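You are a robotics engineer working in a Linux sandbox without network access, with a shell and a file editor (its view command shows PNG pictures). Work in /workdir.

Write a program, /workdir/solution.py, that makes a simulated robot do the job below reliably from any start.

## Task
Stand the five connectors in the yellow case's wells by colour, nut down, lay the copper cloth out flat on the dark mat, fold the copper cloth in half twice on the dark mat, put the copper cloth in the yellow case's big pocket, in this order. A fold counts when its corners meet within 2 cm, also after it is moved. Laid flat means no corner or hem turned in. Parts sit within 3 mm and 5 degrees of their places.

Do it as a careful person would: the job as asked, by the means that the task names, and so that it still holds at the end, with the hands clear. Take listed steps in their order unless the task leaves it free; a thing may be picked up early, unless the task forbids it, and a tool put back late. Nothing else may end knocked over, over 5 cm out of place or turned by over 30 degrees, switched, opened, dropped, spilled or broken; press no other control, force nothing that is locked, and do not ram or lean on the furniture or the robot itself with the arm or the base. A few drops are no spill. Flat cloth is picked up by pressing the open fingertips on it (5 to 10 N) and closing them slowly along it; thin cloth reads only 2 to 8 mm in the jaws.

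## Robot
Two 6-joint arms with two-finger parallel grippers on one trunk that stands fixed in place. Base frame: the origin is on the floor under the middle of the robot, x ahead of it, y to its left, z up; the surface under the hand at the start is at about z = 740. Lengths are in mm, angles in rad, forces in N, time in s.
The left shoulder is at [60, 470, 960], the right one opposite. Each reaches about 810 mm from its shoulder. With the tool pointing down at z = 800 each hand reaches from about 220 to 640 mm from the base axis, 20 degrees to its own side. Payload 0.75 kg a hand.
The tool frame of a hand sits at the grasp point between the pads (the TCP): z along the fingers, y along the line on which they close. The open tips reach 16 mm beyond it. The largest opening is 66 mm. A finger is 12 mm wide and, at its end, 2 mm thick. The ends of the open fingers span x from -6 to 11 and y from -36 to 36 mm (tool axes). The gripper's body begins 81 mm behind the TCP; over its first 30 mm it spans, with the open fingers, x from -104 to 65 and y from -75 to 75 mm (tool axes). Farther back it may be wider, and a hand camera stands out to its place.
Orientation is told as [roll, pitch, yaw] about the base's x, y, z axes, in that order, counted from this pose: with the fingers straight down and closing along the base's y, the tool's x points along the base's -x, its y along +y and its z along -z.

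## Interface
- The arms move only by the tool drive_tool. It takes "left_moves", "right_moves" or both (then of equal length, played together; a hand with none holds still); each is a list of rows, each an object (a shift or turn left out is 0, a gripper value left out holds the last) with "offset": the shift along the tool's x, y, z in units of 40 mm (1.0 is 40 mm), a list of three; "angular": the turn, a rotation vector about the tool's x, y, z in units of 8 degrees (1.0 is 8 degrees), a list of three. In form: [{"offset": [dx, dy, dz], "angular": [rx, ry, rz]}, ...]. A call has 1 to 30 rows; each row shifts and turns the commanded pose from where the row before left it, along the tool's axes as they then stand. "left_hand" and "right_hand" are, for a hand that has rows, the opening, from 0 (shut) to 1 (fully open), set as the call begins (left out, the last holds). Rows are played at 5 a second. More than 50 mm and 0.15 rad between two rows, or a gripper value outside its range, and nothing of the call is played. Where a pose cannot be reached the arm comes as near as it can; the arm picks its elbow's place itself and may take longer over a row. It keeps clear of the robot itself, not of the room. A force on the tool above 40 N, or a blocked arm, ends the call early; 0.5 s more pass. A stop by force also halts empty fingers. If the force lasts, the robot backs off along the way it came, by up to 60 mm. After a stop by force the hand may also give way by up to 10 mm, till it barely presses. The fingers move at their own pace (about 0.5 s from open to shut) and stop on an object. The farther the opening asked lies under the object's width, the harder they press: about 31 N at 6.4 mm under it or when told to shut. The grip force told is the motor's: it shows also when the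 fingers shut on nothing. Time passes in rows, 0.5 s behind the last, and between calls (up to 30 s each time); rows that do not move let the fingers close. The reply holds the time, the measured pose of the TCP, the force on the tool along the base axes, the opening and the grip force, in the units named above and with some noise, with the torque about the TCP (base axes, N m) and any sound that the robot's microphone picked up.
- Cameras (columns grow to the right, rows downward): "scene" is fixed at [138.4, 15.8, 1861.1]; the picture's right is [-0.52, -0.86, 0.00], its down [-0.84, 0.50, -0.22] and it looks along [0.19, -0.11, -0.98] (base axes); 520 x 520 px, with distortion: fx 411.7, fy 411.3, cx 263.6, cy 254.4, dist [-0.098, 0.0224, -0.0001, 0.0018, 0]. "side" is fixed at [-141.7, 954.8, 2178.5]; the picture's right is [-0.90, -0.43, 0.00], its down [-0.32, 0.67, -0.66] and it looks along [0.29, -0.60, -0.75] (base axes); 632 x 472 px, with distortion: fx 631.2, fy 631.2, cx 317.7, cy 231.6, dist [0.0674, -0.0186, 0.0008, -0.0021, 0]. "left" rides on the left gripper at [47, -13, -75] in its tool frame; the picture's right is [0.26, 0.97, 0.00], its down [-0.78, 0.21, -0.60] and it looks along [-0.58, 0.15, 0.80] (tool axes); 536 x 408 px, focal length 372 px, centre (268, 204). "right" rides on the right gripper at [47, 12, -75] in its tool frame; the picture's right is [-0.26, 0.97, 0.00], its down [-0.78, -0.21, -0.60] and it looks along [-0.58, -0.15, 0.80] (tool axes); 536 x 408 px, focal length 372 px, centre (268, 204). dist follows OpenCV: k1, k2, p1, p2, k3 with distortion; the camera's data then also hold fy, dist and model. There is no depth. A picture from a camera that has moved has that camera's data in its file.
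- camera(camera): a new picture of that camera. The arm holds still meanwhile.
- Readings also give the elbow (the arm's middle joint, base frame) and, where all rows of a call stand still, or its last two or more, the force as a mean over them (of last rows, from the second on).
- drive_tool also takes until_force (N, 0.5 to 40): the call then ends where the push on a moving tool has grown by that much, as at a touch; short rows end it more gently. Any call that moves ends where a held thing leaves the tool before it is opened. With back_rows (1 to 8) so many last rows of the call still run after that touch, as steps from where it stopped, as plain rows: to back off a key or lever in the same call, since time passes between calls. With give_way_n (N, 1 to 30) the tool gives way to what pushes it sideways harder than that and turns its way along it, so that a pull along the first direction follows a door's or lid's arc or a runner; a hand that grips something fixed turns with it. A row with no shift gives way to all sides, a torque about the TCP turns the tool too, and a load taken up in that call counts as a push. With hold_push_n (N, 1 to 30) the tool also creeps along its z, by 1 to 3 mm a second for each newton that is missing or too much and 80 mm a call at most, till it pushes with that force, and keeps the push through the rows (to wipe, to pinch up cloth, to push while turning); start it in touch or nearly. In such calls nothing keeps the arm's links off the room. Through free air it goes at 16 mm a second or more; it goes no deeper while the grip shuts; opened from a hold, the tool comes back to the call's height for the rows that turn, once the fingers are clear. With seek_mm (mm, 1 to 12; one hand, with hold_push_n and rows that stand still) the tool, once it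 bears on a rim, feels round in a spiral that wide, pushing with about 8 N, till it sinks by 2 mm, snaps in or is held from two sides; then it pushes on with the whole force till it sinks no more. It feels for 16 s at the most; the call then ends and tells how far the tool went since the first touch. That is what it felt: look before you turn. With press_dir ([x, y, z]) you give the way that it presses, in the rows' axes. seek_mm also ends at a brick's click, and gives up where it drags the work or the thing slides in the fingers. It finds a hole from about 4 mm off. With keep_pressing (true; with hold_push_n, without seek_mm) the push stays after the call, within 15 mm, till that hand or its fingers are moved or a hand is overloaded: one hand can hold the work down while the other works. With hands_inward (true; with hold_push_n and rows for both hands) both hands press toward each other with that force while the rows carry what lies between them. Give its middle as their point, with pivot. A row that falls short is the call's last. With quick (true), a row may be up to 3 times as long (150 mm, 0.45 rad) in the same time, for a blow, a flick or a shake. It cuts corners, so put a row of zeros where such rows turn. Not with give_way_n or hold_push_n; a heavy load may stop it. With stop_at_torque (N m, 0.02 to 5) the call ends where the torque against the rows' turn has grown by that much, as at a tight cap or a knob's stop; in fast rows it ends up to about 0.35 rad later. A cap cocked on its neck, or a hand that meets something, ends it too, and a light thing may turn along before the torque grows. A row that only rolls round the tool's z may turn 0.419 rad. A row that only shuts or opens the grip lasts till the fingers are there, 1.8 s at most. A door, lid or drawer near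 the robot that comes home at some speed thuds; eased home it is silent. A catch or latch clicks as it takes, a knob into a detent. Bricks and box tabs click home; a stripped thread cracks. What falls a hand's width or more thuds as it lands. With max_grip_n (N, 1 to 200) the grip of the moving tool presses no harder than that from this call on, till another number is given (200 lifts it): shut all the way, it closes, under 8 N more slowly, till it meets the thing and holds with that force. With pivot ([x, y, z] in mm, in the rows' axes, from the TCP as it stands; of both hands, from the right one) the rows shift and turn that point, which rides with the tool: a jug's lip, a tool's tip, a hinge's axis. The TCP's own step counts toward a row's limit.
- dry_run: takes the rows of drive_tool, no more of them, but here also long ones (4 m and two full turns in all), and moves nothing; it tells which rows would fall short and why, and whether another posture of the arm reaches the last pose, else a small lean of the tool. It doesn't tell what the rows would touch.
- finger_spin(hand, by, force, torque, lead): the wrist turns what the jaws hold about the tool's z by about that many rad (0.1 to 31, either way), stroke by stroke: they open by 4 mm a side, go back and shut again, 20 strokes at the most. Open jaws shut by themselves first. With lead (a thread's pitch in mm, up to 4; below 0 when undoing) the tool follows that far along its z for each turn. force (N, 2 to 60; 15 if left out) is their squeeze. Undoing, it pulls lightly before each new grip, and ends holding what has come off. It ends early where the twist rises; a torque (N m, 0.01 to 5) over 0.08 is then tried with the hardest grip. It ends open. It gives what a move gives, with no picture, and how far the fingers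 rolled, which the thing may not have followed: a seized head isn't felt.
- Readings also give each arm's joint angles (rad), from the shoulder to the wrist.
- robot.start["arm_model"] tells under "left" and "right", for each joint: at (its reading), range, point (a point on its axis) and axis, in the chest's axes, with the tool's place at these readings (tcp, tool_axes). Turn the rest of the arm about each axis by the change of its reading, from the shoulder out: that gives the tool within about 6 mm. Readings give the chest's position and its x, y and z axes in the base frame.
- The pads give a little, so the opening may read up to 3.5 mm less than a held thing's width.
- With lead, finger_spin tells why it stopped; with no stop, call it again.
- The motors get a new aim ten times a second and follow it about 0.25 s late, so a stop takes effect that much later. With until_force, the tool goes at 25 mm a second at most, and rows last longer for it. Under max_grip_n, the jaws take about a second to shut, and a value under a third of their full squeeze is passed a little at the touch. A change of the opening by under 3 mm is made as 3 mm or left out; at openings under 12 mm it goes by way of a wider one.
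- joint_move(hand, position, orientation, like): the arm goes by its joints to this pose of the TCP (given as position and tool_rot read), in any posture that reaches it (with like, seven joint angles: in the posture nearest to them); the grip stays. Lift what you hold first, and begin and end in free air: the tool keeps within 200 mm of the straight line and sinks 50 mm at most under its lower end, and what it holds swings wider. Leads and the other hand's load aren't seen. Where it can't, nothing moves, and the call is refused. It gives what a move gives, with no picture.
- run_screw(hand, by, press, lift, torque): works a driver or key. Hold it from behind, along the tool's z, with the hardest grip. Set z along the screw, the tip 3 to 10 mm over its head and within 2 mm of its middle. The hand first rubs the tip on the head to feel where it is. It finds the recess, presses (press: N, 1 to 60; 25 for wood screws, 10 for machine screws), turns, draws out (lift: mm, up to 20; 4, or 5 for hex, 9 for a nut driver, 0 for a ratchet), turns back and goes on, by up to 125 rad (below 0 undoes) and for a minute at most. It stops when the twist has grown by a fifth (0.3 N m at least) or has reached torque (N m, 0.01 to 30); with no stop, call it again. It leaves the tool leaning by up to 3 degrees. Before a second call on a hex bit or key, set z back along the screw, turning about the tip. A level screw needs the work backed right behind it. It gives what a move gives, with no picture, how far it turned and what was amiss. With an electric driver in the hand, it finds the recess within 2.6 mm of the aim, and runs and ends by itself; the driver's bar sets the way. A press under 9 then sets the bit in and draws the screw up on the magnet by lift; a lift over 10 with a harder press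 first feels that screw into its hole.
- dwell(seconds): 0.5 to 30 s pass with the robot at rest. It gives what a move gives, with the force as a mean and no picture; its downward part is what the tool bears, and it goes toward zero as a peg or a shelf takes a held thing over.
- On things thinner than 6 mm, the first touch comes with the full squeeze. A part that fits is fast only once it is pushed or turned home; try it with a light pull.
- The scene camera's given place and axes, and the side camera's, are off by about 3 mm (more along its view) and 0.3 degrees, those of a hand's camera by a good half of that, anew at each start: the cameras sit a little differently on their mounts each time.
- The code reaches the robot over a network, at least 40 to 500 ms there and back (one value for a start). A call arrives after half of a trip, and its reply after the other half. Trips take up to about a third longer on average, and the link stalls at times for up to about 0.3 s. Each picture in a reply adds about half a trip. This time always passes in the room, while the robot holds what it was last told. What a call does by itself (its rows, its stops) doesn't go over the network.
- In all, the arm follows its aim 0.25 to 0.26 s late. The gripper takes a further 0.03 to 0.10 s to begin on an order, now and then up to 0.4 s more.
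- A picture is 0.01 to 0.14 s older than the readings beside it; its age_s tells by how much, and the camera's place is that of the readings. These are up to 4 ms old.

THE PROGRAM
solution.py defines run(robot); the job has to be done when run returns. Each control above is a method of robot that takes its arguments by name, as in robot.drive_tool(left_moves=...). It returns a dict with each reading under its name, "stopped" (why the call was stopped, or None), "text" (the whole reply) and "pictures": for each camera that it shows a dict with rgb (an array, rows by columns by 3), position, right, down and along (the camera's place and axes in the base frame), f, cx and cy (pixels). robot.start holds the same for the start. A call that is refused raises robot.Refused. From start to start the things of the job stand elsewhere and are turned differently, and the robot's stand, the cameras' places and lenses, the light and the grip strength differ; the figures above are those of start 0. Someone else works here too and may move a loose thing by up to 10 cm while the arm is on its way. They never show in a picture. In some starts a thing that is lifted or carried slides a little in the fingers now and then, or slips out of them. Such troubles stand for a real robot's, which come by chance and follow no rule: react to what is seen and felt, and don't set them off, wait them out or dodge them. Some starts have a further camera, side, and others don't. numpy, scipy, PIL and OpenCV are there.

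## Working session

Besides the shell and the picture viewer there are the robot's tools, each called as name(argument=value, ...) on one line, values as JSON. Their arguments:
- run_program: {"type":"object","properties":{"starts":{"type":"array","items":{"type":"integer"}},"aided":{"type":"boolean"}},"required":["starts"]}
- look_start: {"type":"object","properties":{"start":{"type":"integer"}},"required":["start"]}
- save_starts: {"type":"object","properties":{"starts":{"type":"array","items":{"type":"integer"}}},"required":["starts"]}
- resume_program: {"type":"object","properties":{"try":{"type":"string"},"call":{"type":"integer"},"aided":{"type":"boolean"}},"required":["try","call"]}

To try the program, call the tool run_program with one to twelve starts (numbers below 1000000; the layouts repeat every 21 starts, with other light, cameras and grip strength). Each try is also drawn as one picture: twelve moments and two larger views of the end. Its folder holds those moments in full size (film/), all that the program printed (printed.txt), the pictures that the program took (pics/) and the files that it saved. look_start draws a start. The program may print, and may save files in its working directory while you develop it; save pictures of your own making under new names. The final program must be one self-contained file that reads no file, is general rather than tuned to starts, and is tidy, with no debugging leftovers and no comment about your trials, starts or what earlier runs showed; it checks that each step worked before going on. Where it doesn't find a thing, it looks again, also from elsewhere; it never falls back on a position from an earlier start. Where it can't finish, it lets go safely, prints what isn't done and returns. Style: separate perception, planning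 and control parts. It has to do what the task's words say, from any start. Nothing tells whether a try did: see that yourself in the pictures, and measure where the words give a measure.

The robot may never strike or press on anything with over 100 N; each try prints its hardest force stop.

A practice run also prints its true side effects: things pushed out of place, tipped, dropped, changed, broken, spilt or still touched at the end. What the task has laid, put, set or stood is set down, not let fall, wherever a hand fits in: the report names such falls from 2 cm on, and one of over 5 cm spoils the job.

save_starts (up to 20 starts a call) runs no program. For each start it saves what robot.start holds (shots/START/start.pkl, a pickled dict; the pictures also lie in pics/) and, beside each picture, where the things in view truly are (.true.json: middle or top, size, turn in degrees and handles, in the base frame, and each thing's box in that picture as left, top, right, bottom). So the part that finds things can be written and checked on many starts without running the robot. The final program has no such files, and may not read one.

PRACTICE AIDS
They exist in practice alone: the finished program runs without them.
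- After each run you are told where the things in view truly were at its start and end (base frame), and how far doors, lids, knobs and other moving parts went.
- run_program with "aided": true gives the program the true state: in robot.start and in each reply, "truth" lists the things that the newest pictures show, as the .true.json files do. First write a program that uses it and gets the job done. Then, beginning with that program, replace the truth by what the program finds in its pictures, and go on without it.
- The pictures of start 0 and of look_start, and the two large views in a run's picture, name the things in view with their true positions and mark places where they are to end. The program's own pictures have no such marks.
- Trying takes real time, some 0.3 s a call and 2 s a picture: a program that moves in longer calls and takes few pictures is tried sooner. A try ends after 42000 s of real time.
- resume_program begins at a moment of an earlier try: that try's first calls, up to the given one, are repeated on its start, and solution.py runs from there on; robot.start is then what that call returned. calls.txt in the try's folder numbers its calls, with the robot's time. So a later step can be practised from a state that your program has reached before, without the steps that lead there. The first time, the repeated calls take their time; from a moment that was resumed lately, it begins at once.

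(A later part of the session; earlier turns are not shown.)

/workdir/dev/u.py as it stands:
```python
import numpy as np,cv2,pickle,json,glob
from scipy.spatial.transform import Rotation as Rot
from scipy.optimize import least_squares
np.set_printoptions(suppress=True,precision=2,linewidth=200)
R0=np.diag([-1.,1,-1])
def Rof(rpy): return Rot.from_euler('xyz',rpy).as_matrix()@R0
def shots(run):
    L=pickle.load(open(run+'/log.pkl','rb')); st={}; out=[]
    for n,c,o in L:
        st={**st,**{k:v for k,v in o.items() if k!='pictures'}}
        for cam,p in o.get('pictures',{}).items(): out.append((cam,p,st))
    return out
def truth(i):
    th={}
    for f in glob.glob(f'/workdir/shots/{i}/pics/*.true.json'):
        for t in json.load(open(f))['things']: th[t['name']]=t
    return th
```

```bash
cd /workdir; cat src/50_control.py src/60_survey.py
```

```text
# ======================================================================================
# Control: the robot's calls, in true poses
# ======================================================================================

class Rig:
    """Moves the hands and takes pictures, with the arms' errors taken out."""

    MAX_ROWS = 30

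    def __init__(self, robot):
        self.robot = robot
        self.readings = {key: value for key, value in robot.start.items() if key != "pictures"}
        chest = np.array(self.readings["chest position"])
        self.arms = {hand: Arm(self.readings["arm_model"][hand], chest) for hand in HANDS}
        self.aims = {hand: self.read_frame(hand) for hand in HANDS}
        self.tones = {}
        self.scene_twist = np.zeros(6)

    def call(self, control, **arguments):
        reply = getattr(self.robot, control)(**arguments)
        self.readings.update({key: value for key, value in reply.items() if key != "pictures"})
        return reply

    def joints(self, hand):
        return np.array(self.readings[hand + "_joint angles"])[Arm.JOINTS]

    def read_frame(self, hand):
        rotation = Rotation.from_euler("xyz", self.readings[hand + "_tool_rot"]).as_matrix()
        return frame(rotation @ FINGERS_DOWN, self.readings[hand + "_position"])

    def tool(self, hand):
        return self.arms[hand].correction(self.joints(hand)) @ self.read_frame(hand)

    def pose(self, hand):
        tool = self.tool(hand)
        return pose_of(tool, self.arms[hand].bearing(tool[:3, 3]) - self.joints(hand)[5] * self.arms[hand].roll_sign)

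    def lag(self, hand):
        """The twist from where the hand was told to be to where it is."""
        step = np.linalg.inv(self.aims[hand]) @ self.read_frame(hand)
        return np.r_[rotvec_of(step[:3, :3]), step[:3, 3]]

    def gap(self, hand):
        return self.readings[hand + "_finger_gap"]

    def force(self, hand):
        return np.array(self.readings[hand + "_wrist_force"])

    def look(self, camera):
        view = View(self.call("camera", camera=camera)["pictures"][camera], self.tones.get(camera))
        if camera in HANDS:
            view.joints, view.tool, view.gap = self.joints(camera), self.tool(camera), self.gap(camera)
            view.frame = self.arms[camera].true_camera(view.joints, view.read_frame)
        else:
            view.frame = view.read_frame @ twist(self.scene_twist)
        return view

    def rows(self, hand, poses, start, longest=1.0):
        """Rows that lead from the read frame start through the true poses."""
        arm, q, rows = self.arms[hand], self.joints(hand), []
        for p in poses:
            solved = arm.joints_for(p, 0.0)
            if solved is None: print("unreachable row", hand, p)
            q = q if solved is None else solved
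            goal = np.linalg.inv(arm.correction(q)) @ frame_of(p)
            step = np.linalg.inv(start) @ goal
            shift, rotvec = step[:3, 3], rotvec_of(step[:3, :3])
            shift = shift * min(1.0, longest * 49 / max(norm(shift), 1e-9))
            rotvec = rotvec * min(1.0, longest * 0.148 / max(norm(rotvec), 1e-9))
            rows.append(np.r_[rotvec, shift])
            start = start @ twist(rows[-1])
        return rows

    @staticmethod
    def moves(rows):
        return {hand + "_moves": [{"offset": (s[3:] / 40).tolist(), "angular": (s[:3] / (8 * DEG)).tolist()}
                                  for s in steps] for hand, steps in rows.items()}

    def passable(self, hand, poses):
        """Whether the arm gets through these poses without meeting the robot or its limits."""
        if any(self.arms[hand].joints_for(p) is None for p in poses):
            return False
        path = [self.pose(hand), *poses]
        poses = [a + (b - a) * k / 3 for a, b in zip(path, path[1:]) for k in (1, 2, 3)]
        reply = self.robot.dry_run(**self.moves({hand: self.rows(hand, poses, self.aims[hand], np.inf)}))
        print("DRY", {k: v for k, v in reply.items() if k != "pictures"})
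        return "short" not in reply["text"]

    def drive(self, rows, gaps=None, **options):
        """Plays rows (hand: list of twists in the tool's axes). Gives why it stopped, or None."""
        count = len(next(iter(rows.values())))
        for first in range(0, count, self.MAX_ROWS):
            part = {hand: steps[first:first + self.MAX_ROWS] for hand, steps in rows.items()}
            arguments = self.moves(part)
            if first == 0:
                arguments.update({hand + "_hand": float(gap / FULL_GAP) for hand, gap in (gaps or {}).items()})
            reply = self.call("drive_tool", **arguments, **options)
            stopped = reply["stopped"] or ("out of reach" if "out of reach" in reply["text"] else None)
            for hand, steps in part.items():
                for step in steps:
                    self.aims[hand] = self.aims[hand] @ twist(step)
                if stopped or "hold_push_n" in options or norm(self.lag(hand)[3:]) > 25:
                    self.aims[hand] = self.read_frame(hand)
            if stopped:
                return stopped
        return None

    def glide(self, paths, pace=35.0, gaps=None, rest=0, heed=0.2, **options):
        """Leads the hands through their poses (hand: list of poses), pace mm a row.

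        heed: the share of the joints' present lag that the way makes up for.
        """
        paths = {hand: [self.pose(hand), *path] for hand, path in paths.items()}
        legs = {hand: list(zip(path, path[1:])) for hand, path in paths.items()}
        poses = {hand: [] for hand in paths}
        for leg in zip(*legs.values()):
            count = max(max(norm(b[:3] - a[:3]) / pace, norm(b[3:] - a[3:]) / min(0.125, pace / 150))
                        for a, b in leg)
            count = max(1, int(np.ceil(count - 0.2)))
            for hand, (a, b) in zip(paths, leg):
                poses[hand] += [a + (b - a) * (k + 1) / count for k in range(count)]
        for hand in paths:
            self.aims[hand] = self.aims[hand] @ twist(heed * self.lag(hand))
        rows = {hand: self.rows(hand, poses[hand], self.aims[hand]) + [np.zeros(6)] * rest
                for hand in paths}
        return self.drive(rows, gaps, **options)

    def descend(self, goals, heights, **options):
        """Comes down on the goals (hand: pose) by way of these heights above them.

        The joints keep turning one way, so their lag is steady and each step can make up for it.
        """
        for height in heights:
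            stopped = self.glide({hand: [raised(goal, height)] for hand, goal in goals.items()},
                                 pace=5, heed=0.75, **options)
            if stopped:
                raise Setback("the way down is blocked")

    def still(self, hands, count, gaps=None, **options):
        return self.drive({hand: [np.zeros(6)] * count for hand in hands}, gaps, **options)


# ======================================================================================
# The job
# ======================================================================================

PARK = {"left": pose((170, 690), 1020, 0.6), "right": pose((170, -690), 1020, -0.6)}

# Places from which the hands look at the landmarks: offset, height, yaw, lean (degrees).
SURVEY_VIEWS = {
    "right": [("case", (-170, 0), 1030, 0, (0, 0)), ("case", (-120, 0), 880, 0, (0, 0)),
              ("case", (-100, 60), 900, -55, (0, 0)), ("case", (-60, -20), 960, 10, (-22, 0)),
              ("case", (-110, -70), 900, 65, (0, 0)), ("mat", (-130, -200), 1000, 45, (0, 0)),
              ("mat", (-110, -60), 900, 130, (10, 15)), ("mat", (-60, -70), 940, 55, (12, 16)),
              ("mat", (60, -120), 890, -40, (20, 15))],
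    "left": [("mat", (-160, 140), 1030, -40, (0, 0)), ("mat", (-100, 200), 900, 0, (0, 0)),
             ("mat", (60, 170), 870, 5, (22, -12)), ("mat", (-60, 50), 950, -80, (10, -20)),
             ("mat", (-120, -30), 890, -90, (12, -30)), ("mat", (-110, 130), 890, -140, (0, 0)),
             ("mat", (-130, 150), 880, 100, (0, 0))],
}


class Job:
    def __init__(self, robot):
        self.rig = Rig(robot)
        self.mat = self.case = None

    def cloth_place(self):
        """Where the middle of the flat cloth should be: on the mat, and in good reach of both hands."""
        return np.array([max(self.mat[0] - 25, 435), self.mat[1] + np.clip(-20 - self.mat[1], -25, 25)])

    def park(self, *hands):
        rig = self.rig
        paths = {}
        for hand in hands:
            now = rig.pose(hand)
            if norm(now[:3] - PARK[hand][:3]) > 40:
                clear = now if now[2] > 900 else rig.arms[hand].reaching(now[:2], 890, now[3], now[4:])
                paths[hand] = [clear, PARK[hand]]
        if paths:
            rig.glide(paths, pace=45)

    def find_landmarks(self):
        """Finds the mat and the case again, with the hands out of the scene camera's way."""
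        self.park(*HANDS)
        scene = self.rig.look("scene")
        mat, case = find_mat(scene), find_case(scene)
        if mat is not None and norm(mat[:2] - self.mat[:2]) > 4:
            self.mat = mat
        if case is not None:
            self.case = case
        return scene

    def survey(self):
        """Finds the mat and the case, and measures each arm's errors against them."""
        rig = self.rig
        self.park(*HANDS)
        scene = rig.look("scene")
        self.mat = find_mat(scene)
        rig.tones["scene"] = scene.tone_on(self.mat)
        scene.set_tone(rig.tones["scene"])
        self.case = find_case(scene)
        survey = Survey(rig.arms, self.mat, self.case)
        survey.add("scene", scene, 0.9 * DEG)
        for hand in HANDS:
            for count, (landmark, offset, z, yaw, lean) in enumerate(SURVEY_VIEWS[hand]):
                goal = pose(getattr(survey, landmark)[:2] + offset, z, yaw * DEG, np.array(lean) * DEG)
                if rig.arms[hand].joints_for(goal) is None:
                    print("unreachable", hand, count)
                    continue
                rig.glide({hand: [goal]}, pace=45, rest=1)
                view = rig.look(hand)
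                tone = None if hand in rig.tones else view.tone_on(survey.mat)
                if tone:
                    rig.tones[hand] = tone
                    view.set_tone(tone)
                if survey.add(hand, view, (9 if count == 0 else 2.7) * DEG):
                    survey.solve()
            self.park(hand)
        self.mat, self.case, rig.scene_twist = survey.mat, survey.case, survey.scene_twist
```

```bash
cd /workdir; cat src/80_cloth.py; cat dev/harness.py dev/build.py
```

```text
class Handling:
    """Takes, carries and lays the cloth."""

    # Pinches, one after another till one holds: opening, depth inside the edge, push.
    PINCHES = [(46, 17, 10), (52, 20, 10), (60, 24, 13)]
    LEAST_GAP = 0.9

    def __init__(self, job):
        self.job, self.rig, self.arms = job, job.rig, job.rig.arms
        self.yaws = {}

    def shape(self):
        self.job.park(*HANDS)
        shape = Shape.seen_in(self.rig.look("scene"))
        if shape is None:
            raise Setback("the cloth is not to be seen")
        return shape

    def floor(self, xy):
        return support_z(xy, self.job.mat, self.job.case)

    def holds(self, hand):
        return self.LEAST_GAP < self.rig.gap(hand) < 20

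    def tips(self, hand):
        return moved(self.rig.tool(hand), TIP * UP)

    def move(self, stations, **options):
        """Leads the hands through stations (hand: pose)."""
        stopped = self.rig.glide({hand: [station[hand] for station in stations] for hand in stations[0]}, **options)
        if stopped:
            raise Setback(stopped)

    def pinch_poses(self, spots, depth):
        poses = {hand: pinch_pose(self.arms[hand], tip, self.floor(tip.xy), depth, 1.5 * DEG)
                 for hand, tip in spots.items()}
        if any(p is None for p in poses.values()):
            raise Setback("a corner is out of reach")
        return poses

    def hover(self, poses, gap):
        """Brings the hands to 55 mm above these poses."""
        over = {hand: self.arms[hand].reaching(p[:2], 880, p[3], p[4:]) for hand, p in poses.items()}
        near = all(norm(self.rig.pose(hand)[:2] - p[:2]) < 60 for hand, p in poses.items())
        self.move([over] * (not near) + [{hand: raised(p, 55) for hand, p in poses.items()}],
                  pace=45, gaps=dict.fromkeys(poses, gap), rest=1, max_grip_n=25)

    def take(self, spots):
        """Pinches a tip with each hand: the outer finger pushes it in, and it stands up between the pads."""
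        rig, spots = self.rig, dict(spots)
        waiting = list(spots)
        for gap, depth, push in self.PINCHES:
            self.hover(self.pinch_poses({hand: spots[hand] for hand in waiting}, depth), FULL_GAP)
            for hand in waiting:
                seen = tip_near(rig.look(hand), spots[hand], self.floor(spots[hand].xy) + 2)
                print("   tip", hand, spots[hand].xy, seen and seen.xy - spots[hand].xy)
                if seen is None:
                    raise Setback("a corner is not where it was")
                spots[hand] = seen
            poses = self.pinch_poses({hand: spots[hand] for hand in waiting}, depth)
            rig.descend(poses, [36, 22, 10], gaps=dict.fromkeys(waiting, gap))
            rig.still(waiting, 5, hold_push_n=push)
            rig.still(waiting, 5, gaps=dict.fromkeys(waiting, 0), hold_push_n=push)
            print("   pinch", [(hand, (rig.pose(hand) - poses[hand])[:3], "yaw %.0f lean %.0f" % (poses[hand][3] / DEG, norm(poses[hand][4:]) / DEG), rig.gap(hand)) for hand in waiting])
            self.yaws.update({hand: poses[hand][3] for hand in waiting})
            waiting = [hand for hand in waiting if not self.holds(hand)]
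            if not waiting:
                return spots
            self.rig.glide({hand: [raised(poses[hand], 25)] for hand in waiting}, pace=15)
        raise Setback("the fingers get no hold on the cloth")

    def station(self, places, height, turns, leans=None):
        """Poses with the fingertips that high over the mat, each hand turned from its yaw at the pinch."""
        poses = {}
        for hand, xy in places.items():
            arm = self.arms[hand]
            yaw = np.clip(self.yaws[hand] + turns[hand], arm.bearing(xy) - 1.5, arm.bearing(xy) + 1.5)
            poses[hand] = arm.reaching(xy, MAT_Z + height, yaw, leans[hand] if leans else (0.0, 0.0))
        return poses

    def lift_off(self, hands):
        return {hand: raised(self.rig.pose(hand), 30) for hand in hands}

    def let_go(self, places, turns, outwards, height=5.0, sweep=24.0):
        """Sets the held tips down, opens, and strokes them outward with the inner fingers."""
        leans = {hand: -0.3 * outward for hand, outward in outwards.items()}
        self.rig.descend(self.station(places, height, turns, leans), [8, 0])
        self.rig.still(list(places), 2, gaps=dict.fromkeys(places, 30))
        beyond = {hand: xy + sweep * outwards[hand] for hand, xy in places.items()}
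        self.move([self.station(beyond, height + 1, turns, leans), self.station(beyond, 50, turns, leans)], pace=10)

    def turn_to(self, hand, tip, outward):
        """The turn that points the finger which was outside the tip along outward."""
        outer = left_of(way(self.yaws[hand]))
        outer = outer * np.sign(outer @ tip.outward)
        return wrap(heading(outward) - heading(outer))


class Spreading(Handling):
    """Lays the cloth out flat, by way of a roll with a corner at each end and a triangle."""

    def drag_out(self, shape):
        """Hangs the cloth from one tip and draws it out: the far corner comes to lie at the other end."""
        options = [(tip.flaw + 8 * pinch_cost(self.arms[hand], tip) + 6 * (hand == "right"), hand, tip)
                   for tip in shape.tips()[:5] for hand in HANDS]
        _, hand, tip = min(options, key=lambda option: option[0])
        mat = self.job.mat[:2]
        tail, along = ((400, mat[1] + 300), (0, -1)) if hand == "left" else (mat + (130, -150), (-0.6, 0.8))
        tail, along = np.array(tail), np.array(along, float)
        tip = self.take({hand: tip})[hand]
        turns = {hand: self.turn_to(hand, tip, along)}
        self.move([self.lift_off([hand]), self.station({hand: shape.middle}, 250, {hand: turns[hand] / 2}),
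                   self.station({hand: tail}, 475, turns)], pace=28, rest=4)
        print("   hung"); self.rig.look("scene"); self.rig.look("right" if hand == "left" else "left")
        self.move([self.station({hand: tail + run * along}, height, turns)
                   for run, height in ((45, 410), (230, 225), (415, 45))], pace=24)
        self.let_go({hand: tail + 455 * along}, turns, {hand: along})

    def stretch_diagonal(self, spots):
        """Lifts two opposite corners and lays the cloth as a triangle that points to the robot."""
        spots = self.take(spots)
        outwards = {"left": np.array([0.0, 1.0]), "right": np.array([0.0, -1.0])}
        turns = {hand: self.turn_to(hand, spots[hand], outwards[hand]) for hand in HANDS}
        y = self.job.mat[1] + 45

        def places(x, half=211):
            return {hand: np.array([x, y]) + half * outwards[hand] for hand in HANDS}

        self.move([self.lift_off(HANDS), self.station(places(350, 200), 180, turns),
                   self.station(places(310), 265, turns)], pace=24, rest=4)
        print("   hung"); self.rig.look("scene")
        self.move([self.station(places(335), 200, turns), self.station(places(510), 35, turns)], pace=20)
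        self.let_go(places(545), turns, outwards)

    def peel(self, apex):
        """Pushes the upper layer back from the triangle's tip, so that the lower one lies bare."""
        hand = min(HANDS, key=lambda hand: norm(apex.xy - self.arms[hand].shoulder[:2]))
        arm, start = self.arms[hand], apex.xy - 50 * apex.outward
        yaw = arm.bearing(start) + wrap(heading(apex.outward) + np.pi / 2 - arm.bearing(start), np.pi)
        first, last = (arm.reaching(start - run * apex.outward, MAT_Z + 3, yaw, -0.3 * apex.outward) for run in (0, 55))
        self.hover({hand: first}, 0)
        self.rig.descend({hand: first}, [25, 10])
        self.rig.still([hand], 4, hold_push_n=3)
        self.rig.glide({hand: [last]}, pace=12, hold_push_n=3)
        self.rig.glide({hand: [raised(last, 60)]}, pace=20)

    def lay_by_edge(self, spots, shape):
        """Lifts two neighbouring corners and lays the cloth on the mat, drawing it toward the robot."""
        spots = self.take(spots)
        edge = spots["left"].xy - spots["right"].xy
        flips = left_of(edge) @ (shape.middle - spots["right"].xy) > 0
        outwards = {"left": unit([-1, 1]), "right": unit([-1, -1])}
        swing = wrap(np.pi / 2 - heading(edge))
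        turns = {hand: swing + flips * 0.9 * side for hand, side in zip(HANDS, (-1, 1))}
        near, y = self.job.cloth_place() - (CLOTH_SIDE / 2 - 14, 0)

        def places(run, half=150):
            return {hand: np.array([near + run, y + side * half]) for hand, side in zip(HANDS, (1, -1))}

        half_way = {hand: (spots[hand].xy + xy) / 2 for hand, xy in places(200, 140).items()}
        self.move([self.lift_off(HANDS), self.station(half_way, 170, {hand: swing / 2 for hand in HANDS}),
                   self.station(places(230, 145), 310, turns), self.station(places(315), 355, turns)], pace=25, rest=4)
        print("   hung", flips); self.rig.look("scene")
        self.move([self.station(places(280), 280, turns), self.station(places(40), 45, turns)], pace=20)
        self.let_go(places(0), turns, outwards)

    def step(self, shape):
        ends = shape.ends()
        length = norm(ends[0].xy - ends[1].xy)
        chord = left_of(unit(ends[0].xy - ends[1].xy))
        apex = max((shape.farthest(side * chord) for side in (-1, 1)), key=lambda tip: abs((tip.xy - ends[0].xy) @ chord))
        height = abs((apex.xy - ends[0].xy) @ chord)
        print("STEP share %.2f length %.0f height %.0f" % (shape.share, length, height), [(t.xy.round(), round(t.angle / DEG), round(t.flaw, 1)) for t in shape.tips()[:5]])
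        if shape.share > 0.68:
            corners = shape.corners()
            options = [(share_out(self.arms, pair), pair[0].flaw + pair[1].flaw) for pair in zip(corners, corners[1:] + corners[:1])]
            (_, spots), _ = min(options, key=lambda option: 8 * option[0][0] + option[1])
            self.lay_by_edge(spots, shape)
        elif length > 380 and height > 170:
            apex.outward = chord * np.sign((apex.xy - ends[0].xy) @ chord)
            self.peel(apex)
            shape = self.shape()
            apex = shape.farthest(apex.outward)
            options = [(share_out(self.arms, (apex, end)), end.flaw) for end in shape.ends()]
            (_, spots), _ = min(options, key=lambda option: 8 * option[0][0] + option[1])
            self.lay_by_edge(spots, shape)
        elif length > 380:
            self.stretch_diagonal(share_out(self.arms, ends)[1])
        else:
            self.drag_out(shape)

    def drop_hold(self):
        """Lowers whatever the hands still hold to the mat, and opens them."""
        for hand in HANDS:
            if self.holds(hand):
                xy = self.tips(hand)[:2]
                xy = xy + np.clip(self.job.mat[:2] - xy, -100, 100) * (self.tips(hand)[2] > 800)
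                self.rig.glide({hand: [self.arms[hand].reaching(xy, MAT_Z + 30, self.rig.pose(hand)[3])]}, pace=20)
            self.rig.still([hand], 2, gaps={hand: 40})


# ---- development harness
import pickle, base64, zlib, traceback
np.set_printoptions(suppress=True, precision=2, linewidth=200)
import builtins, io
OUT = []
def print(*a):
    f = io.StringIO(); builtins.print(*a, file=f); OUT.append(f.getvalue())
VIEWS = []; NCALL = [0]; CHECK = {}
_call, _look = Rig.call, Rig.look
def call(self, control, **a):
    r = _call(self, control, **a); NCALL[0] += 1
    if r.get("stopped"): print("  [%d] stopped:" % NCALL[0], r["stopped"])
    odd = [l for l in r.get("text", "").split("\n") if l != "taken" and not any(l.startswith(k) for k in ("clock", "left_", "right_", "chest", "left joints allow", "right joints allow"))]
    if odd: print("  [%d] text:" % NCALL[0], odd)
    snapshot(); return r
def look(self, camera):
    v = _look(self, camera)
    VIEWS.append(dict(call=NCALL[0], camera=camera, frame=v.frame, tool=v.tool, joints=v.joints, tone=v.tone, gap=getattr(v, 'gap', None), truth=self.readings.get("truth"),
                      poses={h: self.pose(h) for h in HANDS}, gaps={h: self.gap(h) for h in HANDS}))
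    return v
Rig.call, Rig.look = call, look
JOB = [None]; FROM = [None]
def snapshot():
    j = JOB[0]
    if j is None: return
    r = j.rig
    CHECK[NCALL[0]] = pickle.dumps(dict(job={k: v for k, v in j.__dict__.items() if isinstance(v, (np.ndarray, int, float, str, bool, tuple, type(None)))},
        rig={k: v for k, v in r.__dict__.items() if k not in ("robot", "arms", "aims")}, errors={h: r.arms[h].errors for h in HANDS}))
def cloth_truth(j):
    for t in j.rig.readings.get("truth") or []:
        if t["name"] == "copper cloth": return t
def tell(j, tag=""):
    t = cloth_truth(j)
    print("[%d] %s" % (NCALL[0], tag), "t=%.0f" % j.rig.readings["clock"], "gaps", j.rig.gap("left"), j.rig.gap("right"),
          t and (np.array(t["own_corners"]).astype(int).tolist(), t["lies_open"], t["top_z"]))
class _Start:
    def __init__(s, r): s.start = r
def run(robot):
    if STATES:
        sts = [(k, pickle.loads(zlib.decompress(base64.b64decode(v)))) for k, v in STATES.items()]
        key, st = min(sts, key=lambda s: abs(s[1]["rig"]["readings"]["clock"] - robot.start["clock"]) + 50 * np.abs(np.subtract(s[1]["rig"]["readings"]["left_joint angles"], robot.start["left_joint angles"])).sum())
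        STATE_CALL = key[1]; FROM[0] = key; print("resumed", key, st["rig"]["readings"]["clock"], robot.start["clock"])
        job = Job(_Start(st["rig"]["readings"])); job.rig.robot = robot
        job.__dict__.update(st["job"]); job.rig.__dict__.update(st["rig"]); NCALL[0] = STATE_CALL
        for h in HANDS: job.rig.arms[h].errors = st["errors"][h]
    else:
        job = Job(robot)
    JOB[0] = job
    try:
        experiment(job)
    except Exception:
        builtins.print('EXCEPTION')
        print("".join(l for l in traceback.format_exc().splitlines(True) if "^^" not in l and "~~" not in l)[-600:])
    finally:
        pickle.dump(dict(views=VIEWS, check=CHECK), open("log.pkl", "wb"))
        open("log.txt", "w").write("".join(OUT))
import sys,glob,pickle,base64,zlib
# build.py a.py,b.py [run call]...
src=''.join(open(f).read() for f in sorted(glob.glob('/workdir/src/*.py')))
if len(sys.argv)>1:
    st={}
    for run,c in zip(sys.argv[2::2],sys.argv[3::2]):
        st[run,int(c)]=base64.b64encode(zlib.compress(pickle.load(open(f'/workdir/runs/{run}/log.pkl','rb'))['check'][int(c)])).decode()
    src+=open('/workdir/dev/harness.py').read()+f'\nSTATES={st!r}\n'+''.join(open(f).read() for f in sys.argv[1].split(','))
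compile(src,'solution.py','exec')
open('/workdir/solution.py','w').write(src)
```

```bash
cd /workdir; cat src/30_connectors.py; cat src/70_seating.py
```

```text
# ======================================================================================
# Perception: the connectors
# ======================================================================================

ANY = none_of()
NUT = [(0, 10), (18, 10)]


class Connector:
    """A connector's shape, in a frame with its origin under the nut and z along it.

    body and cap are stacks of circles (height, radius): the coloured part and the metal end.
    """

    # How far a fit may turn and shift it, in its own axes. Lying, its x points up.
    STANDING = np.array([1e-4, 1e-4, 1e-4, 10, 10, 1e-2])
    SEATED = np.array([0.01, 0.01, 1e-4, 0.7, 0.7, 10])
    HELD = np.array([0.008, 0.015, 1e-4, 1.0, 1.0, 3])
    LYING = np.array([0.3, 0.06, 1e-4, 1.0, 10, 10])

    def __init__(self, name, body, cap, grip_height, side_height):
        self.name, self.label = name, COLOUR[name]
        self.body, self.cap = np.array(body, float), cap
        self.grip_height, self.side_height = grip_height, side_height
        self.length = max(height for height, _ in body + cap)
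        self.radius = self.body[:, 1].max()

    @staticmethod
    def upright(where):
        return where[2, 2] > 0.9

    def middle(self, where):
        return moved(where, self.side_height * UP)

    @staticmethod
    def silhouette(view, where, circles, count):
        """Points round a stack as the camera sees it, their ways outward and along, and its hull."""
        ring = way(np.arange(40) * np.pi / 20).T
        points = np.vstack([at_height(ring * radius, height) for height, radius in circles])
        pixels = view.project(moved(where, points)).astype(np.float32)
        hull = cv2.convexHull(pixels, returnPoints=False)[:, 0]
        closed = np.r_[hull, hull[0]]
        steps = np.diff(pixels[closed], axis=0)
        run = np.r_[0, np.cumsum(norm(steps))]
        stations = (np.arange(count) + 0.5) / count * run[-1]
        rim = np.stack([np.interp(stations, run, points[closed, k]) for k in range(3)], 1)
        normals = -left_of(unit(steps[np.searchsorted(run, stations) - 1]))
        to_own = view.frame[:3, :2].T @ where[:3, :3]
        return rim, normals @ to_own, left_of(normals) @ to_own, pixels[hull]

    def outline(self, view, where):
        """The edges that show in this view, in the connector's own frame."""
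        if self.label == WHITE:
            stacks = [(self.body, 60, any_of(WHITE, SLATE), ANY)]
        else:
            stacks = [(self.body, 60, any_of(self.label), none_of(self.label))]
        stacks += [(self.cap, 40, none_of(self.label), ANY)] if self.cap else []
        stacks += [] if self.upright(where) else [(NUT, 40, none_of(self.label), none_of(self.label))]
        stacks.sort(key=lambda stack: norm(moved(where, np.mean(stack[0], 0)[0] * UP) - view.eye))
        parts, nearer = [], []
        for circles, count, inside, outside in stacks:
            *edges, hull = self.silhouette(view, where, circles, count)
            pixels = view.project(moved(where, edges[0]))
            free = [all(cv2.pointPolygonTest(other, tuple(p), True) < -2 for other in nearer) for p in pixels]
            parts.append(Outline(*edges, inside, outside)[np.array(free)])
            nearer.append(hull)
        return sum(parts[1:], parts[0])

    def fit(self, view, where, spread, reaches=(5, 3)):
        """Fits the connector's frame to the picture. Gives it and the share of edges that agree."""
        pivot = frame(np.eye(3), self.side_height * UP)
        outline = self.outline(view, where)

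        def place(x):
            return where @ pivot @ twist(x) @ np.linalg.inv(pivot)

        fit = fit_outline(view, lambda x: (outline.moved(place(x)), view.frame), np.zeros(6),
                          spread, reaches)
        if not fit or not self.filled(view, place(fit[0])):
            return where, 0.0
        where = place(fit[0])
        return where, self.outline(view, where).moved(where).agreeing(view).mean()

    def filled(self, view, where):
        """Whether the inside of its body's picture shows its colour."""
        rim = self.silhouette(view, where, self.body, 24)[0]
        inner = rim.mean(0) + np.linspace(0.2, 0.85, 5)[:, None, None] * (rim - rim.mean(0))
        pixels = view.project(moved(where, inner))
        own = view.shows(pixels, any_of(self.label)).mean()
        fitting = view.shows(pixels, any_of(self.label, WHITE, SLATE, DARK)).mean()
        return own > (0.15 if self.cap else 0.35) and fitting > 0.75

    def held(self, view, expected):
        """Its frame in the tool's, from the frame in which it was last seen there."""
        before = view.tool @ expected
        slides = np.arange(-12, 6.1, 0.5)[:, None] * UP
        best, best_share = before, 0.0
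        for tilt in np.arange(-15, 16, 3) * DEG:
            pivot = frame(np.eye(3), (self.grip_height - 8) * UP)
            where = before @ pivot @ twist(np.r_[0, tilt, 0, 0, 0, 0]) @ np.linalg.inv(pivot)
            shares = self.outline(view, where).moved(where).shares(view, slides, 0.6)
            shares = shares - 0.004 * norm(slides) - 0.5 * abs(tilt)
            if shares.max() > best_share:
                best, best_share = frame(np.eye(3), slides[shares.argmax()]) @ where, shares.max()
        where, share = self.fit(view, best, self.HELD)
        return np.linalg.inv(view.tool) @ where, share

    def patches(self, view):
        """Pixels in the middle of patches of this colour and about this width."""
        closing = np.ones((7, 7) if self.label == WHITE else (3, 3))
        mask = cv2.morphologyEx((view.labels == self.label).astype(np.uint8), cv2.MORPH_CLOSE, closing)
        depth = cv2.distanceTransform(np.pad(mask, 1), cv2.DIST_L2, 5)[1:-1, 1:-1]
        rows, columns = np.nonzero((depth == ndimage.maximum_filter(depth, 15)) & (depth > 1.3))
        pixels = np.c_[columns, rows]
        places = view.on_plane(pixels, CASE_RIM_Z)
        widths = depth[rows, columns] * ((places - view.eye) @ view.frame[:3, 2]) / view.focal[0]
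        least = 0.55 if self.label == WHITE else 0.12
        fitting = (widths > least * self.radius) & (widths < 1.8 * self.radius) & BENCH.holds(places)
        kept = []
        for k in sorted(np.flatnonzero(fitting), key=lambda k: -widths[k]):
            if all(norm(places[k] - places[other]) > 15 for other in kept):
                kept.append(k)
        return pixels[kept[:6]]

    def guesses(self, view, pixel, mat, case):
        """Frames in which it could stand or lie behind that pixel, each with its search's reach."""
        height = self.body[:, 0].mean() if self.label == GREEN else self.side_height
        for level in (TABLE_Z, RING_Z):
            for above in (height, self.radius):
                xy = view.on_plane(pixel, level + above)[:2]
                floor = support_z(xy, mat, case)
                if abs(floor - level) > 10 or norm(unplaced(case, xy) - (-110, 0)) > 420:
                    continue
                if above == height:
                    yield frame(np.eye(3), at_height(xy, floor)), 21
                    continue
                for angle in np.arange(0, 360, 12) * DEG:
                    axis = at_height(way(angle), 0.0)
                    axes = np.c_[UP, np.cross(axis, UP), axis]
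                    yield frame(axes, at_height(xy, floor + above) - self.side_height * axis), 6 if self.cap else 12

    def find(self, view, mat, case):
        """Its frame, standing or lying about, and the share of its edges that show; or None."""
        found = []
        for pixel in self.patches(view):
            tried = {True: [], False: []}
            for where, reach in self.guesses(view, pixel, mat, case):
                shift, share = self.outline(view, where).moved(where).best_shift(view, reach, 1.5)
                tried[self.upright(where)].append((share, frame(np.eye(3), shift) @ where))
            for upright, guesses in tried.items():
                for share, where in sorted(guesses, key=lambda guess: -guess[0])[:3]:
                    if share > 0.35:
                        found.append(self.fit(view, where, self.STANDING if upright else self.LYING))
        best = max(found, key=lambda fit: fit[1], default=(None, 0))
        return best if best[1] > 0.55 else None

    def in_well(self, view, well):
        """Its frame if it stands on the floor of the well at that place, else None."""
        where, share = self.fit(view, frame(np.eye(3), at_height(well, WELL_FLOOR_Z)), self.SEATED, (6, 4, 3))
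        print("   well", self.name, where[:3, 3] - at_height(well, WELL_FLOOR_Z), "%.2f" % share)
        return where if share > 0.5 and abs(where[2, 3] - WELL_FLOOR_Z) < 4 else None


SLEEVE, PLUG_END = [(27.2, 10), (46, 10), (47, 9)], [(47, 8), (56.5, 8)]
CONNECTORS = {c.name: c for c in (
    Connector("white", [(30, 16), (56.6, 16)], [], 50, 44),
    Connector("blue", SLEEVE, PLUG_END, 48, 37),
    Connector("orange", SLEEVE, PLUG_END, 48, 37),
    Connector("red", SLEEVE, PLUG_END, 48, 37),
    Connector("green", [(18.7, 8.5), (40, 8.4), (76, 6), (79, 5.2), (80, 4)], [], 48, 35))}


class Seating:
    """Stands the connectors in their wells with the right hand."""

    HAND = "right"
    CLEAR_Z = 842.0
    # Places to look from: offset in the case's frame, yaw (degrees).
    LOOKOUTS = [((-215, 50), 0), ((-200, -130), 0), ((-110, -190), -20), ((-170, -30), -60),
                ((-170, -30), 60), ((-230, 110), 50), ((-210, -220), -40), ((-20, -170), 20),
                ((-90, 20), 0), ((-150, 170), 20)]

    def __init__(self, job):
        self.job, self.rig, self.arm = job, job.rig, job.rig.arms[self.HAND]
        self.standing = {}
        self.seated = set()

    def well(self, connector):
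        return placed(self.job.case, WELLS[connector.name])

    def posts(self, but):
        """What stands in the fingers' way, as rows of [x, y, top, radius]."""
        wall = placed(self.job.case, CASE_OUTLINE.points[CASE_OUTLINE.rim])
        posts = [[*point, 0.0] for point in wall]
        for name, other in CONNECTORS.items():
            if other is not but and name in self.seated:
                posts.append([*self.well(other), WELL_FLOOR_Z + other.length, other.radius])
            elif other is not but and name in self.standing:
                posts.append([*self.standing[name][0], TABLE_Z + other.length, other.radius])
        return np.array(posts)

    def go_over(self, goal, **options):
        """Goes to a pose above everything on the table, rising first."""
        now = self.rig.pose(self.HAND)
        if self.rig.glide({self.HAND: [raised(now, max(0, min(goal[2], 900) - now[2])), goal]}, rest=1, **options):
            raise Setback("the hand was stopped on its way")

    def seat_seen(self, view, connector):
        """Whether the picture shows the connector standing on the floor of its well."""
        aim = frame(np.eye(3), at_height(self.well(connector), WELL_FLOOR_Z))
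        where, share = connector.fit(view, aim, connector.SEATED, (6, 4, 3))
        print("   seat", connector.name, where[:3, 3] - aim[:3, 3], where[:2, 2] / DEG, share, connector.filled(view, where))
        return share > 0.5 and norm(where[:3, 3] - aim[:3, 3]) < 6 and connector.filled(view, where) > 0.8

    def look_round(self):
        """Looks from one place after another till all loose connectors are found."""
        self.standing = {}
        for offset, yaw in self.LOOKOUTS:
            goal = self.arm.reaching(placed(self.job.case, offset), 980, yaw * DEG)
            if goal is None:
                continue
            self.go_over(goal, pace=45, gaps={self.HAND: FULL_GAP})
            view = self.rig.look(self.HAND)
            for name in set(CONNECTORS) - self.seated:
                found = CONNECTORS[name].find_standing(view, self.job.case)
                if found and found[1] > self.standing.get(name, (None, 0))[1]:
                    self.standing[name] = found
            if len(self.standing) + len(self.seated) == len(CONNECTORS):
                break
        print("standing", self.standing)

    def spot(self, connector):
        """Looks again at a standing connector and gives its place."""
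        found = connector.find_standing(self.rig.look(self.HAND), self.job.case)
        if not found:
            raise Setback(f"the {connector.name} connector is not where it was")
        self.standing[connector.name] = found
        return found[0]

    def pick_up(self, connector):
        """Grips the standing connector. Gives its frame in the tool's."""
        rig, hand, gap = self.rig, self.HAND, 2 * connector.radius + 18
        xy, z = self.standing[connector.name][0], TABLE_Z + connector.grip_height
        for _ in range(4):
            grip = roomy_pose(self.arm, xy, z, gap, self.posts(connector), self.arm.bearing(xy))
            if grip is None:
                raise Setback(f"the {connector.name} connector is out of reach")
            self.go_over(raised(grip, self.CLEAR_Z + TIP + 10 - z), pace=40, gaps={hand: FULL_GAP})
            xy = self.spot(connector)
            if norm(xy - grip[:2]) < 6:
                break
        over_top = connector.length + TIP + 12 - connector.grip_height
        grip[:2] = xy
        rig.glide({hand: [raised(grip, over_top + 10)]}, pace=12, gaps={hand: gap}, heed=0.5)
        rig.descend({hand: grip}, [over_top])
        xy = self.spot(connector)
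        if norm(xy - grip[:2]) > 6:
            raise Setback(f"the {connector.name} connector has been moved")
        grip[:2] = xy
        rig.descend({hand: grip}, np.linspace(over_top, 0, 5)[1:])
        print("  grip", connector.name, "yaw %.0f room %.0f" % (grip[3] / DEG, finger_room(grip, gap, self.posts(connector))), (rig.pose(hand) - grip)[:3])
        rig.still([hand], 4, gaps={hand: 0})
        tool = rig.tool(hand)
        held = frame(np.linalg.inv(tool[:3, :3]) @ turn(grip[3] * UP), moved(np.linalg.inv(tool), at_height(xy, TABLE_Z)))
        held[1, 3] = 0
        del self.standing[connector.name]
        return self.held_frame(connector, rig.look(hand), held)

    def held_frame(self, connector, view, expected):
        """Where the connector now sits in the tool's frame."""
        if self.rig.gap(self.HAND) < connector.radius:
            raise Setback(f"the {connector.name} connector is not in the fingers")
        where, share = connector.fit(view, view.tool @ expected, connector.HELD, (25, 12, 6, 3))
        held = np.linalg.inv(view.tool) @ where
        print("   held", held[:3, 3], held[:2, 2] / DEG, "was", expected[:3, 3], "share %.2f" % share, "gap", self.rig.gap(self.HAND))
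        return held if share > 0.35 else expected

    def over_well(self, connector, held, yaw):
        """The hand's pose that has the nut upright at the mouth of the well."""
        mouth = frame(turn(yaw * UP), at_height(self.well(connector), RING_Z))
        return pose_of(mouth @ np.linalg.inv(held), yaw)

    def depth(self, held):
        return RING_Z - (self.rig.tool(self.HAND) @ held)[2, 3]

    def aim_at_well(self, connector, held):
        """Looks at the well and the connector. Gives its frame in the tool's, or None if the case is gone."""
        view = self.rig.look(self.HAND)
        held = self.held_frame(connector, view, held)
        case = case_near(view, self.job.case)
        if case is None:
            return None
        print("   case", placed(case, WELLS[connector.name]) - self.well(connector), (case[2] - self.job.case[2]) / DEG)
        self.job.case = case
        return held

    def put_in(self, connector, held):
        """Carries the connector to its well and lowers it to the floor."""
        rig, hand, gap = self.rig, self.HAND, 2 * connector.radius + 12
        for attempt in range(6):
            z = WELL_FLOOR_Z + connector.grip_height
            room = roomy_pose(self.arm, self.well(connector), z, gap, self.posts(connector), rig.pose(hand)[3])
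            if room is None:
                raise Setback("the wells are out of reach")
            self.go_over(raised(self.over_well(connector, held, room[3]), self.CLEAR_Z - RING_Z), pace=25)
            for heights in ([], [34, 26, 19], [13, 8, 3]):
                rig.descend({hand: self.over_well(connector, held, room[3])}, heights)
                seen = self.aim_at_well(connector, held)
                if seen is None:
                    break
                held = seen
            if seen is None:
                self.go_over(raised(rig.pose(hand), 60))
                self.job.find_landmarks()
                continue
            mouth = self.over_well(connector, held, room[3])
            print("  mouth", (rig.pose(hand) - mouth)[:3], (rig.pose(hand) - mouth)[3:] / DEG)
            rig.descend({hand: mouth}, [-3])
            print("  in", (rig.pose(hand) - mouth)[:3], rig.force(hand))
            if self.press_home(held):
                rig.still([hand], 3, gaps={hand: gap})
                return
        raise Setback(f"the {connector.name} connector does not go into its well")

    def press_home(self, held):
        """Pushes down lightly till the nut sinks no more. Gives whether it is on the well's floor."""
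        depth, stalls = self.depth(held), 0
        for _ in range(8):
            self.rig.still([self.HAND], 5, hold_push_n=5)
            before, depth = depth, self.depth(held)
            print("   push depth %.1f" % depth, self.rig.force(self.HAND))
            stalls = stalls + 1 if depth - before < 1 else 0
            if stalls >= (1 if depth > 19 else 2):
                break
        return depth > 17

    def seat(self, connector):
        self.put_in(connector, self.pick_up(connector))
        now = self.rig.pose(self.HAND)
        self.rig.glide({self.HAND: [raised(now, 25), raised(now, self.CLEAR_Z + TIP + 10 - now[2])]}, pace=12, rest=1)
        if self.seat_seen(self.rig.look(self.HAND), connector):
            self.seated.add(connector.name)
        else:
            raise Setback(f"the {connector.name} connector does not stand in its well")

    def run(self):
        """Gives the names of the connectors that could not be seated."""
        self.look_round()
        for _ in range(12):
            waiting = [c for name, c in CONNECTORS.items() if name in self.standing]
            if not waiting:
                break
            try:
                self.seat(waiting[0])
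            except Setback as setback:
                print("SETBACK", setback)
                self.look_round()
        return sorted(set(CONNECTORS) - self.seated)
```

```bash
cd /workdir; cat dev/t15.py dev/res.sh dev/t13.py dev/lib.py dev/e7.py; ls runs; nproc; free -g
```

```text
from lib import *
# shapes on scene views: t15.py run-glob [cols]
ims=[]; pl=Plan((200,-330),(700,470),2.6); cols=int(sys.argv[2]); lo=int(sys.argv[3]) if len(sys.argv)>3 else 10
for r in sorted(glob.glob('/workdir/runs/'+sys.argv[1]),key=lambda r:int(r.split('start')[1])):
    r=os.path.basename(r); V=views(r,lambda d:d['call']>=lo and d['camera']=='scene' and d['poses']['left'][1]>600 and d['poses']['right'][1]<-600)
    row=[]
    for v in V:
        im=np.clip(ortho(v,pl)*1.5,0,255).astype(np.uint8); S=Shape.seen_in(v); cell=lambda p:tuple(np.rint(pl.to_cells(p)).astype(int))
        t=[t for t in v.info['truth'] or [] if 'cloth' in t['name']]
        for c in (t[0]['own_corners'] if t else []): cv2.circle(im,cell(c),3,(0,255,0),1)
        if S:
            for k in S.tips()[:5]:
                if k.flaw<15: cv2.line(im,cell(k.xy),cell(k.xy+k.outward*(45-2.5*k.flaw)),(255,255,255),1)
        row.append(txt(up(im),'%s %d %.2f/%s'%(r.split('start')[1],v.call,S.share if S else 0,t[0]['lies_open'] if t else '')))
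    ims+=row+[np.zeros((5,5,3))]*(-len(row)%cols)
sheet(ims,cols)
#!/bin/bash
# res.sh lo cols
date; cd /workdir/runs; R=$(ls -t | head -1); echo $R; cat $R/log.txt | grep -v "text: \['stopped"; cd ../dev; python3 t13.py $R $1 9999 ${2:-4}
from lib import *
run,lo,hi=sys.argv[1],int(sys.argv[2]),int(sys.argv[3]); cols=int(sys.argv[4]) if len(sys.argv)>4 else 3
V=views(run,lambda d:lo<=d['call']<=hi); pl=Plan((200,-330),(700,330),1.25); ims=[]
for v in V:
    if v.camera=='scene':
        im=np.clip(ortho(v,pl)*1.5,0,255).astype(np.uint8)
        t=[t for t in v.info['truth'] or [] if 'cloth' in t['name']]
        for c in (t[0]['own_corners'] if t else []): cv2.circle(im,tuple(np.rint(pl.to_cells(c)).astype(int)),3,(0,255,0),1)
        im=up(im)
    else: im=v.rgb*1.3
    ims.append(txt(cv2.resize(np.clip(im,0,255).astype(np.uint8),None,fx=.75,fy=.75,interpolation=cv2.INTER_AREA),'%s %d'%(v.camera,v.call)))
sheet(ims,cols)
import glob,json,pickle,time,sys,os
exec(''.join(open(f).read() for f in sorted(glob.glob('/workdir/src/*.py'))))
from u import truth
np.set_printoptions(suppress=True,precision=2,linewidth=200)
def views(run,only=None):
    run='/workdir/runs/'+run; V=pickle.load(open(run+'/log.pkl','rb'))['views']
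    fs=[f for f in sorted(glob.glob(run+'/pics/*.png'),key=lambda f:int(os.path.basename(f).split('_')[0])) if not os.path.basename(f).startswith('000')][-len(V):]
    out=[]
    for f,d in zip(fs,V):
        assert d['camera'] in f,(f,d['camera'])
        if only and not only(d): continue
        p=json.load(open(f[:-4]+'.json')); p['rgb']=cv2.imread(f)[:,:,::-1]; v=View(p,d['tone']); v.frame=d['frame']; v.tool=d['tool']; v.joints=d['joints']; v.gap=d['gap']; v.info=d; v.file=f; v.call=d['call']; v.camera=d['camera']; out.append(v)
    return out
def state(run,call):
    return pickle.loads(pickle.load(open('/workdir/runs/'+run+'/log.pkl','rb'))['check'][call])
def sheet(ims,cols,name='a'):
    ims=[i if i.ndim==3 else np.dstack([i]*3) for i in ims]; ims=[np.clip(i,0,255).astype(np.uint8) for i in ims]
    H=max(i.shape[0] for i in ims)+2;W=max(i.shape[1] for i in ims)+2
    ims=[np.pad(i,((0,H-i.shape[0]),(0,W-i.shape[1]),(0,0))) for i in ims]
    while len(ims)%cols: ims.append(np.zeros((H,W,3),np.uint8))
    cv2.imwrite(f'/workdir/pics/{name}.png',np.vstack([np.hstack(ims[i:i+cols]) for i in range(0,len(ims),cols)])[:,:,::-1])
def txt(im,s,xy=(3,13)):
    im=np.ascontiguousarray(np.clip(im,0,255).astype(np.uint8)); cv2.putText(im,str(s),xy,0,.45,(255,255,0),1); return im
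def ortho(v,plan,z=742):
    return v.sample(v.rgb,v.project(at_height(plan.xy,z)))
def up(im): return np.ascontiguousarray(np.swapaxes(im,0,1)[::-1,::-1])
PAL=np.array([(70,80,100),(150,110,60),(230,200,0),(255,0,0),(255,130,0),(0,60,255),(0,200,0),(255,160,170),(255,255,255),(0,0,0),(90,0,90)],np.uint8)
def crop(im,px,r,s=1):
    o=cv2.getRectSubPix(np.clip(im,0,255).astype(np.uint8),(2*r,2*r),tuple(float(a) for a in px)); return cv2.resize(o,None,fx=s,fy=s,interpolation=cv2.INTER_NEAREST)
def overlay(v,o,r=75,s=3,centre=None):
    px=v.project(o.points); c=np.rint(px.mean(0) if centre is None else centre); im=crop(v.rgb*1.4,c-.5,r,s); ok=o.agreeing(v)
    for p,k in zip(px,ok): cv2.circle(im,tuple(np.rint((p-c+r+.5)*s-.5).astype(int)),1,(0,255,255) if k else (255,0,255),-1)
    return im
def experiment(job):
    job.survey()
    left=Seating(job).run(); builtins.print('left',left,'setbacks',sum('SETBACK' in l for l in OUT))
    job.park('right')
003_start0
004_start0
004_start3
005_start0
005_start3
006_start0
007_start1
007_start2
007_start4
007_start5
007_start6
007_start7
008_start1
008_start2
008_start4
008_start5
008_start6
008_start7
009_start0
009_start1
009_start2
009_start3
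009_start4
009_start5
010_start3
010_start4
011_start0
011_start1
011_start10
011_start2
011_start3
011_start5
012_start1
013_start2
014_start1
015_start1
016_start1
017_start0
018_start1
019_start1
020_start1
021_start1
022_start1
023_start1
2
               total        used        free      shared  buff/cache   available
Mem:               3           0           3           0           0           3
Swap:              0           0           0
```

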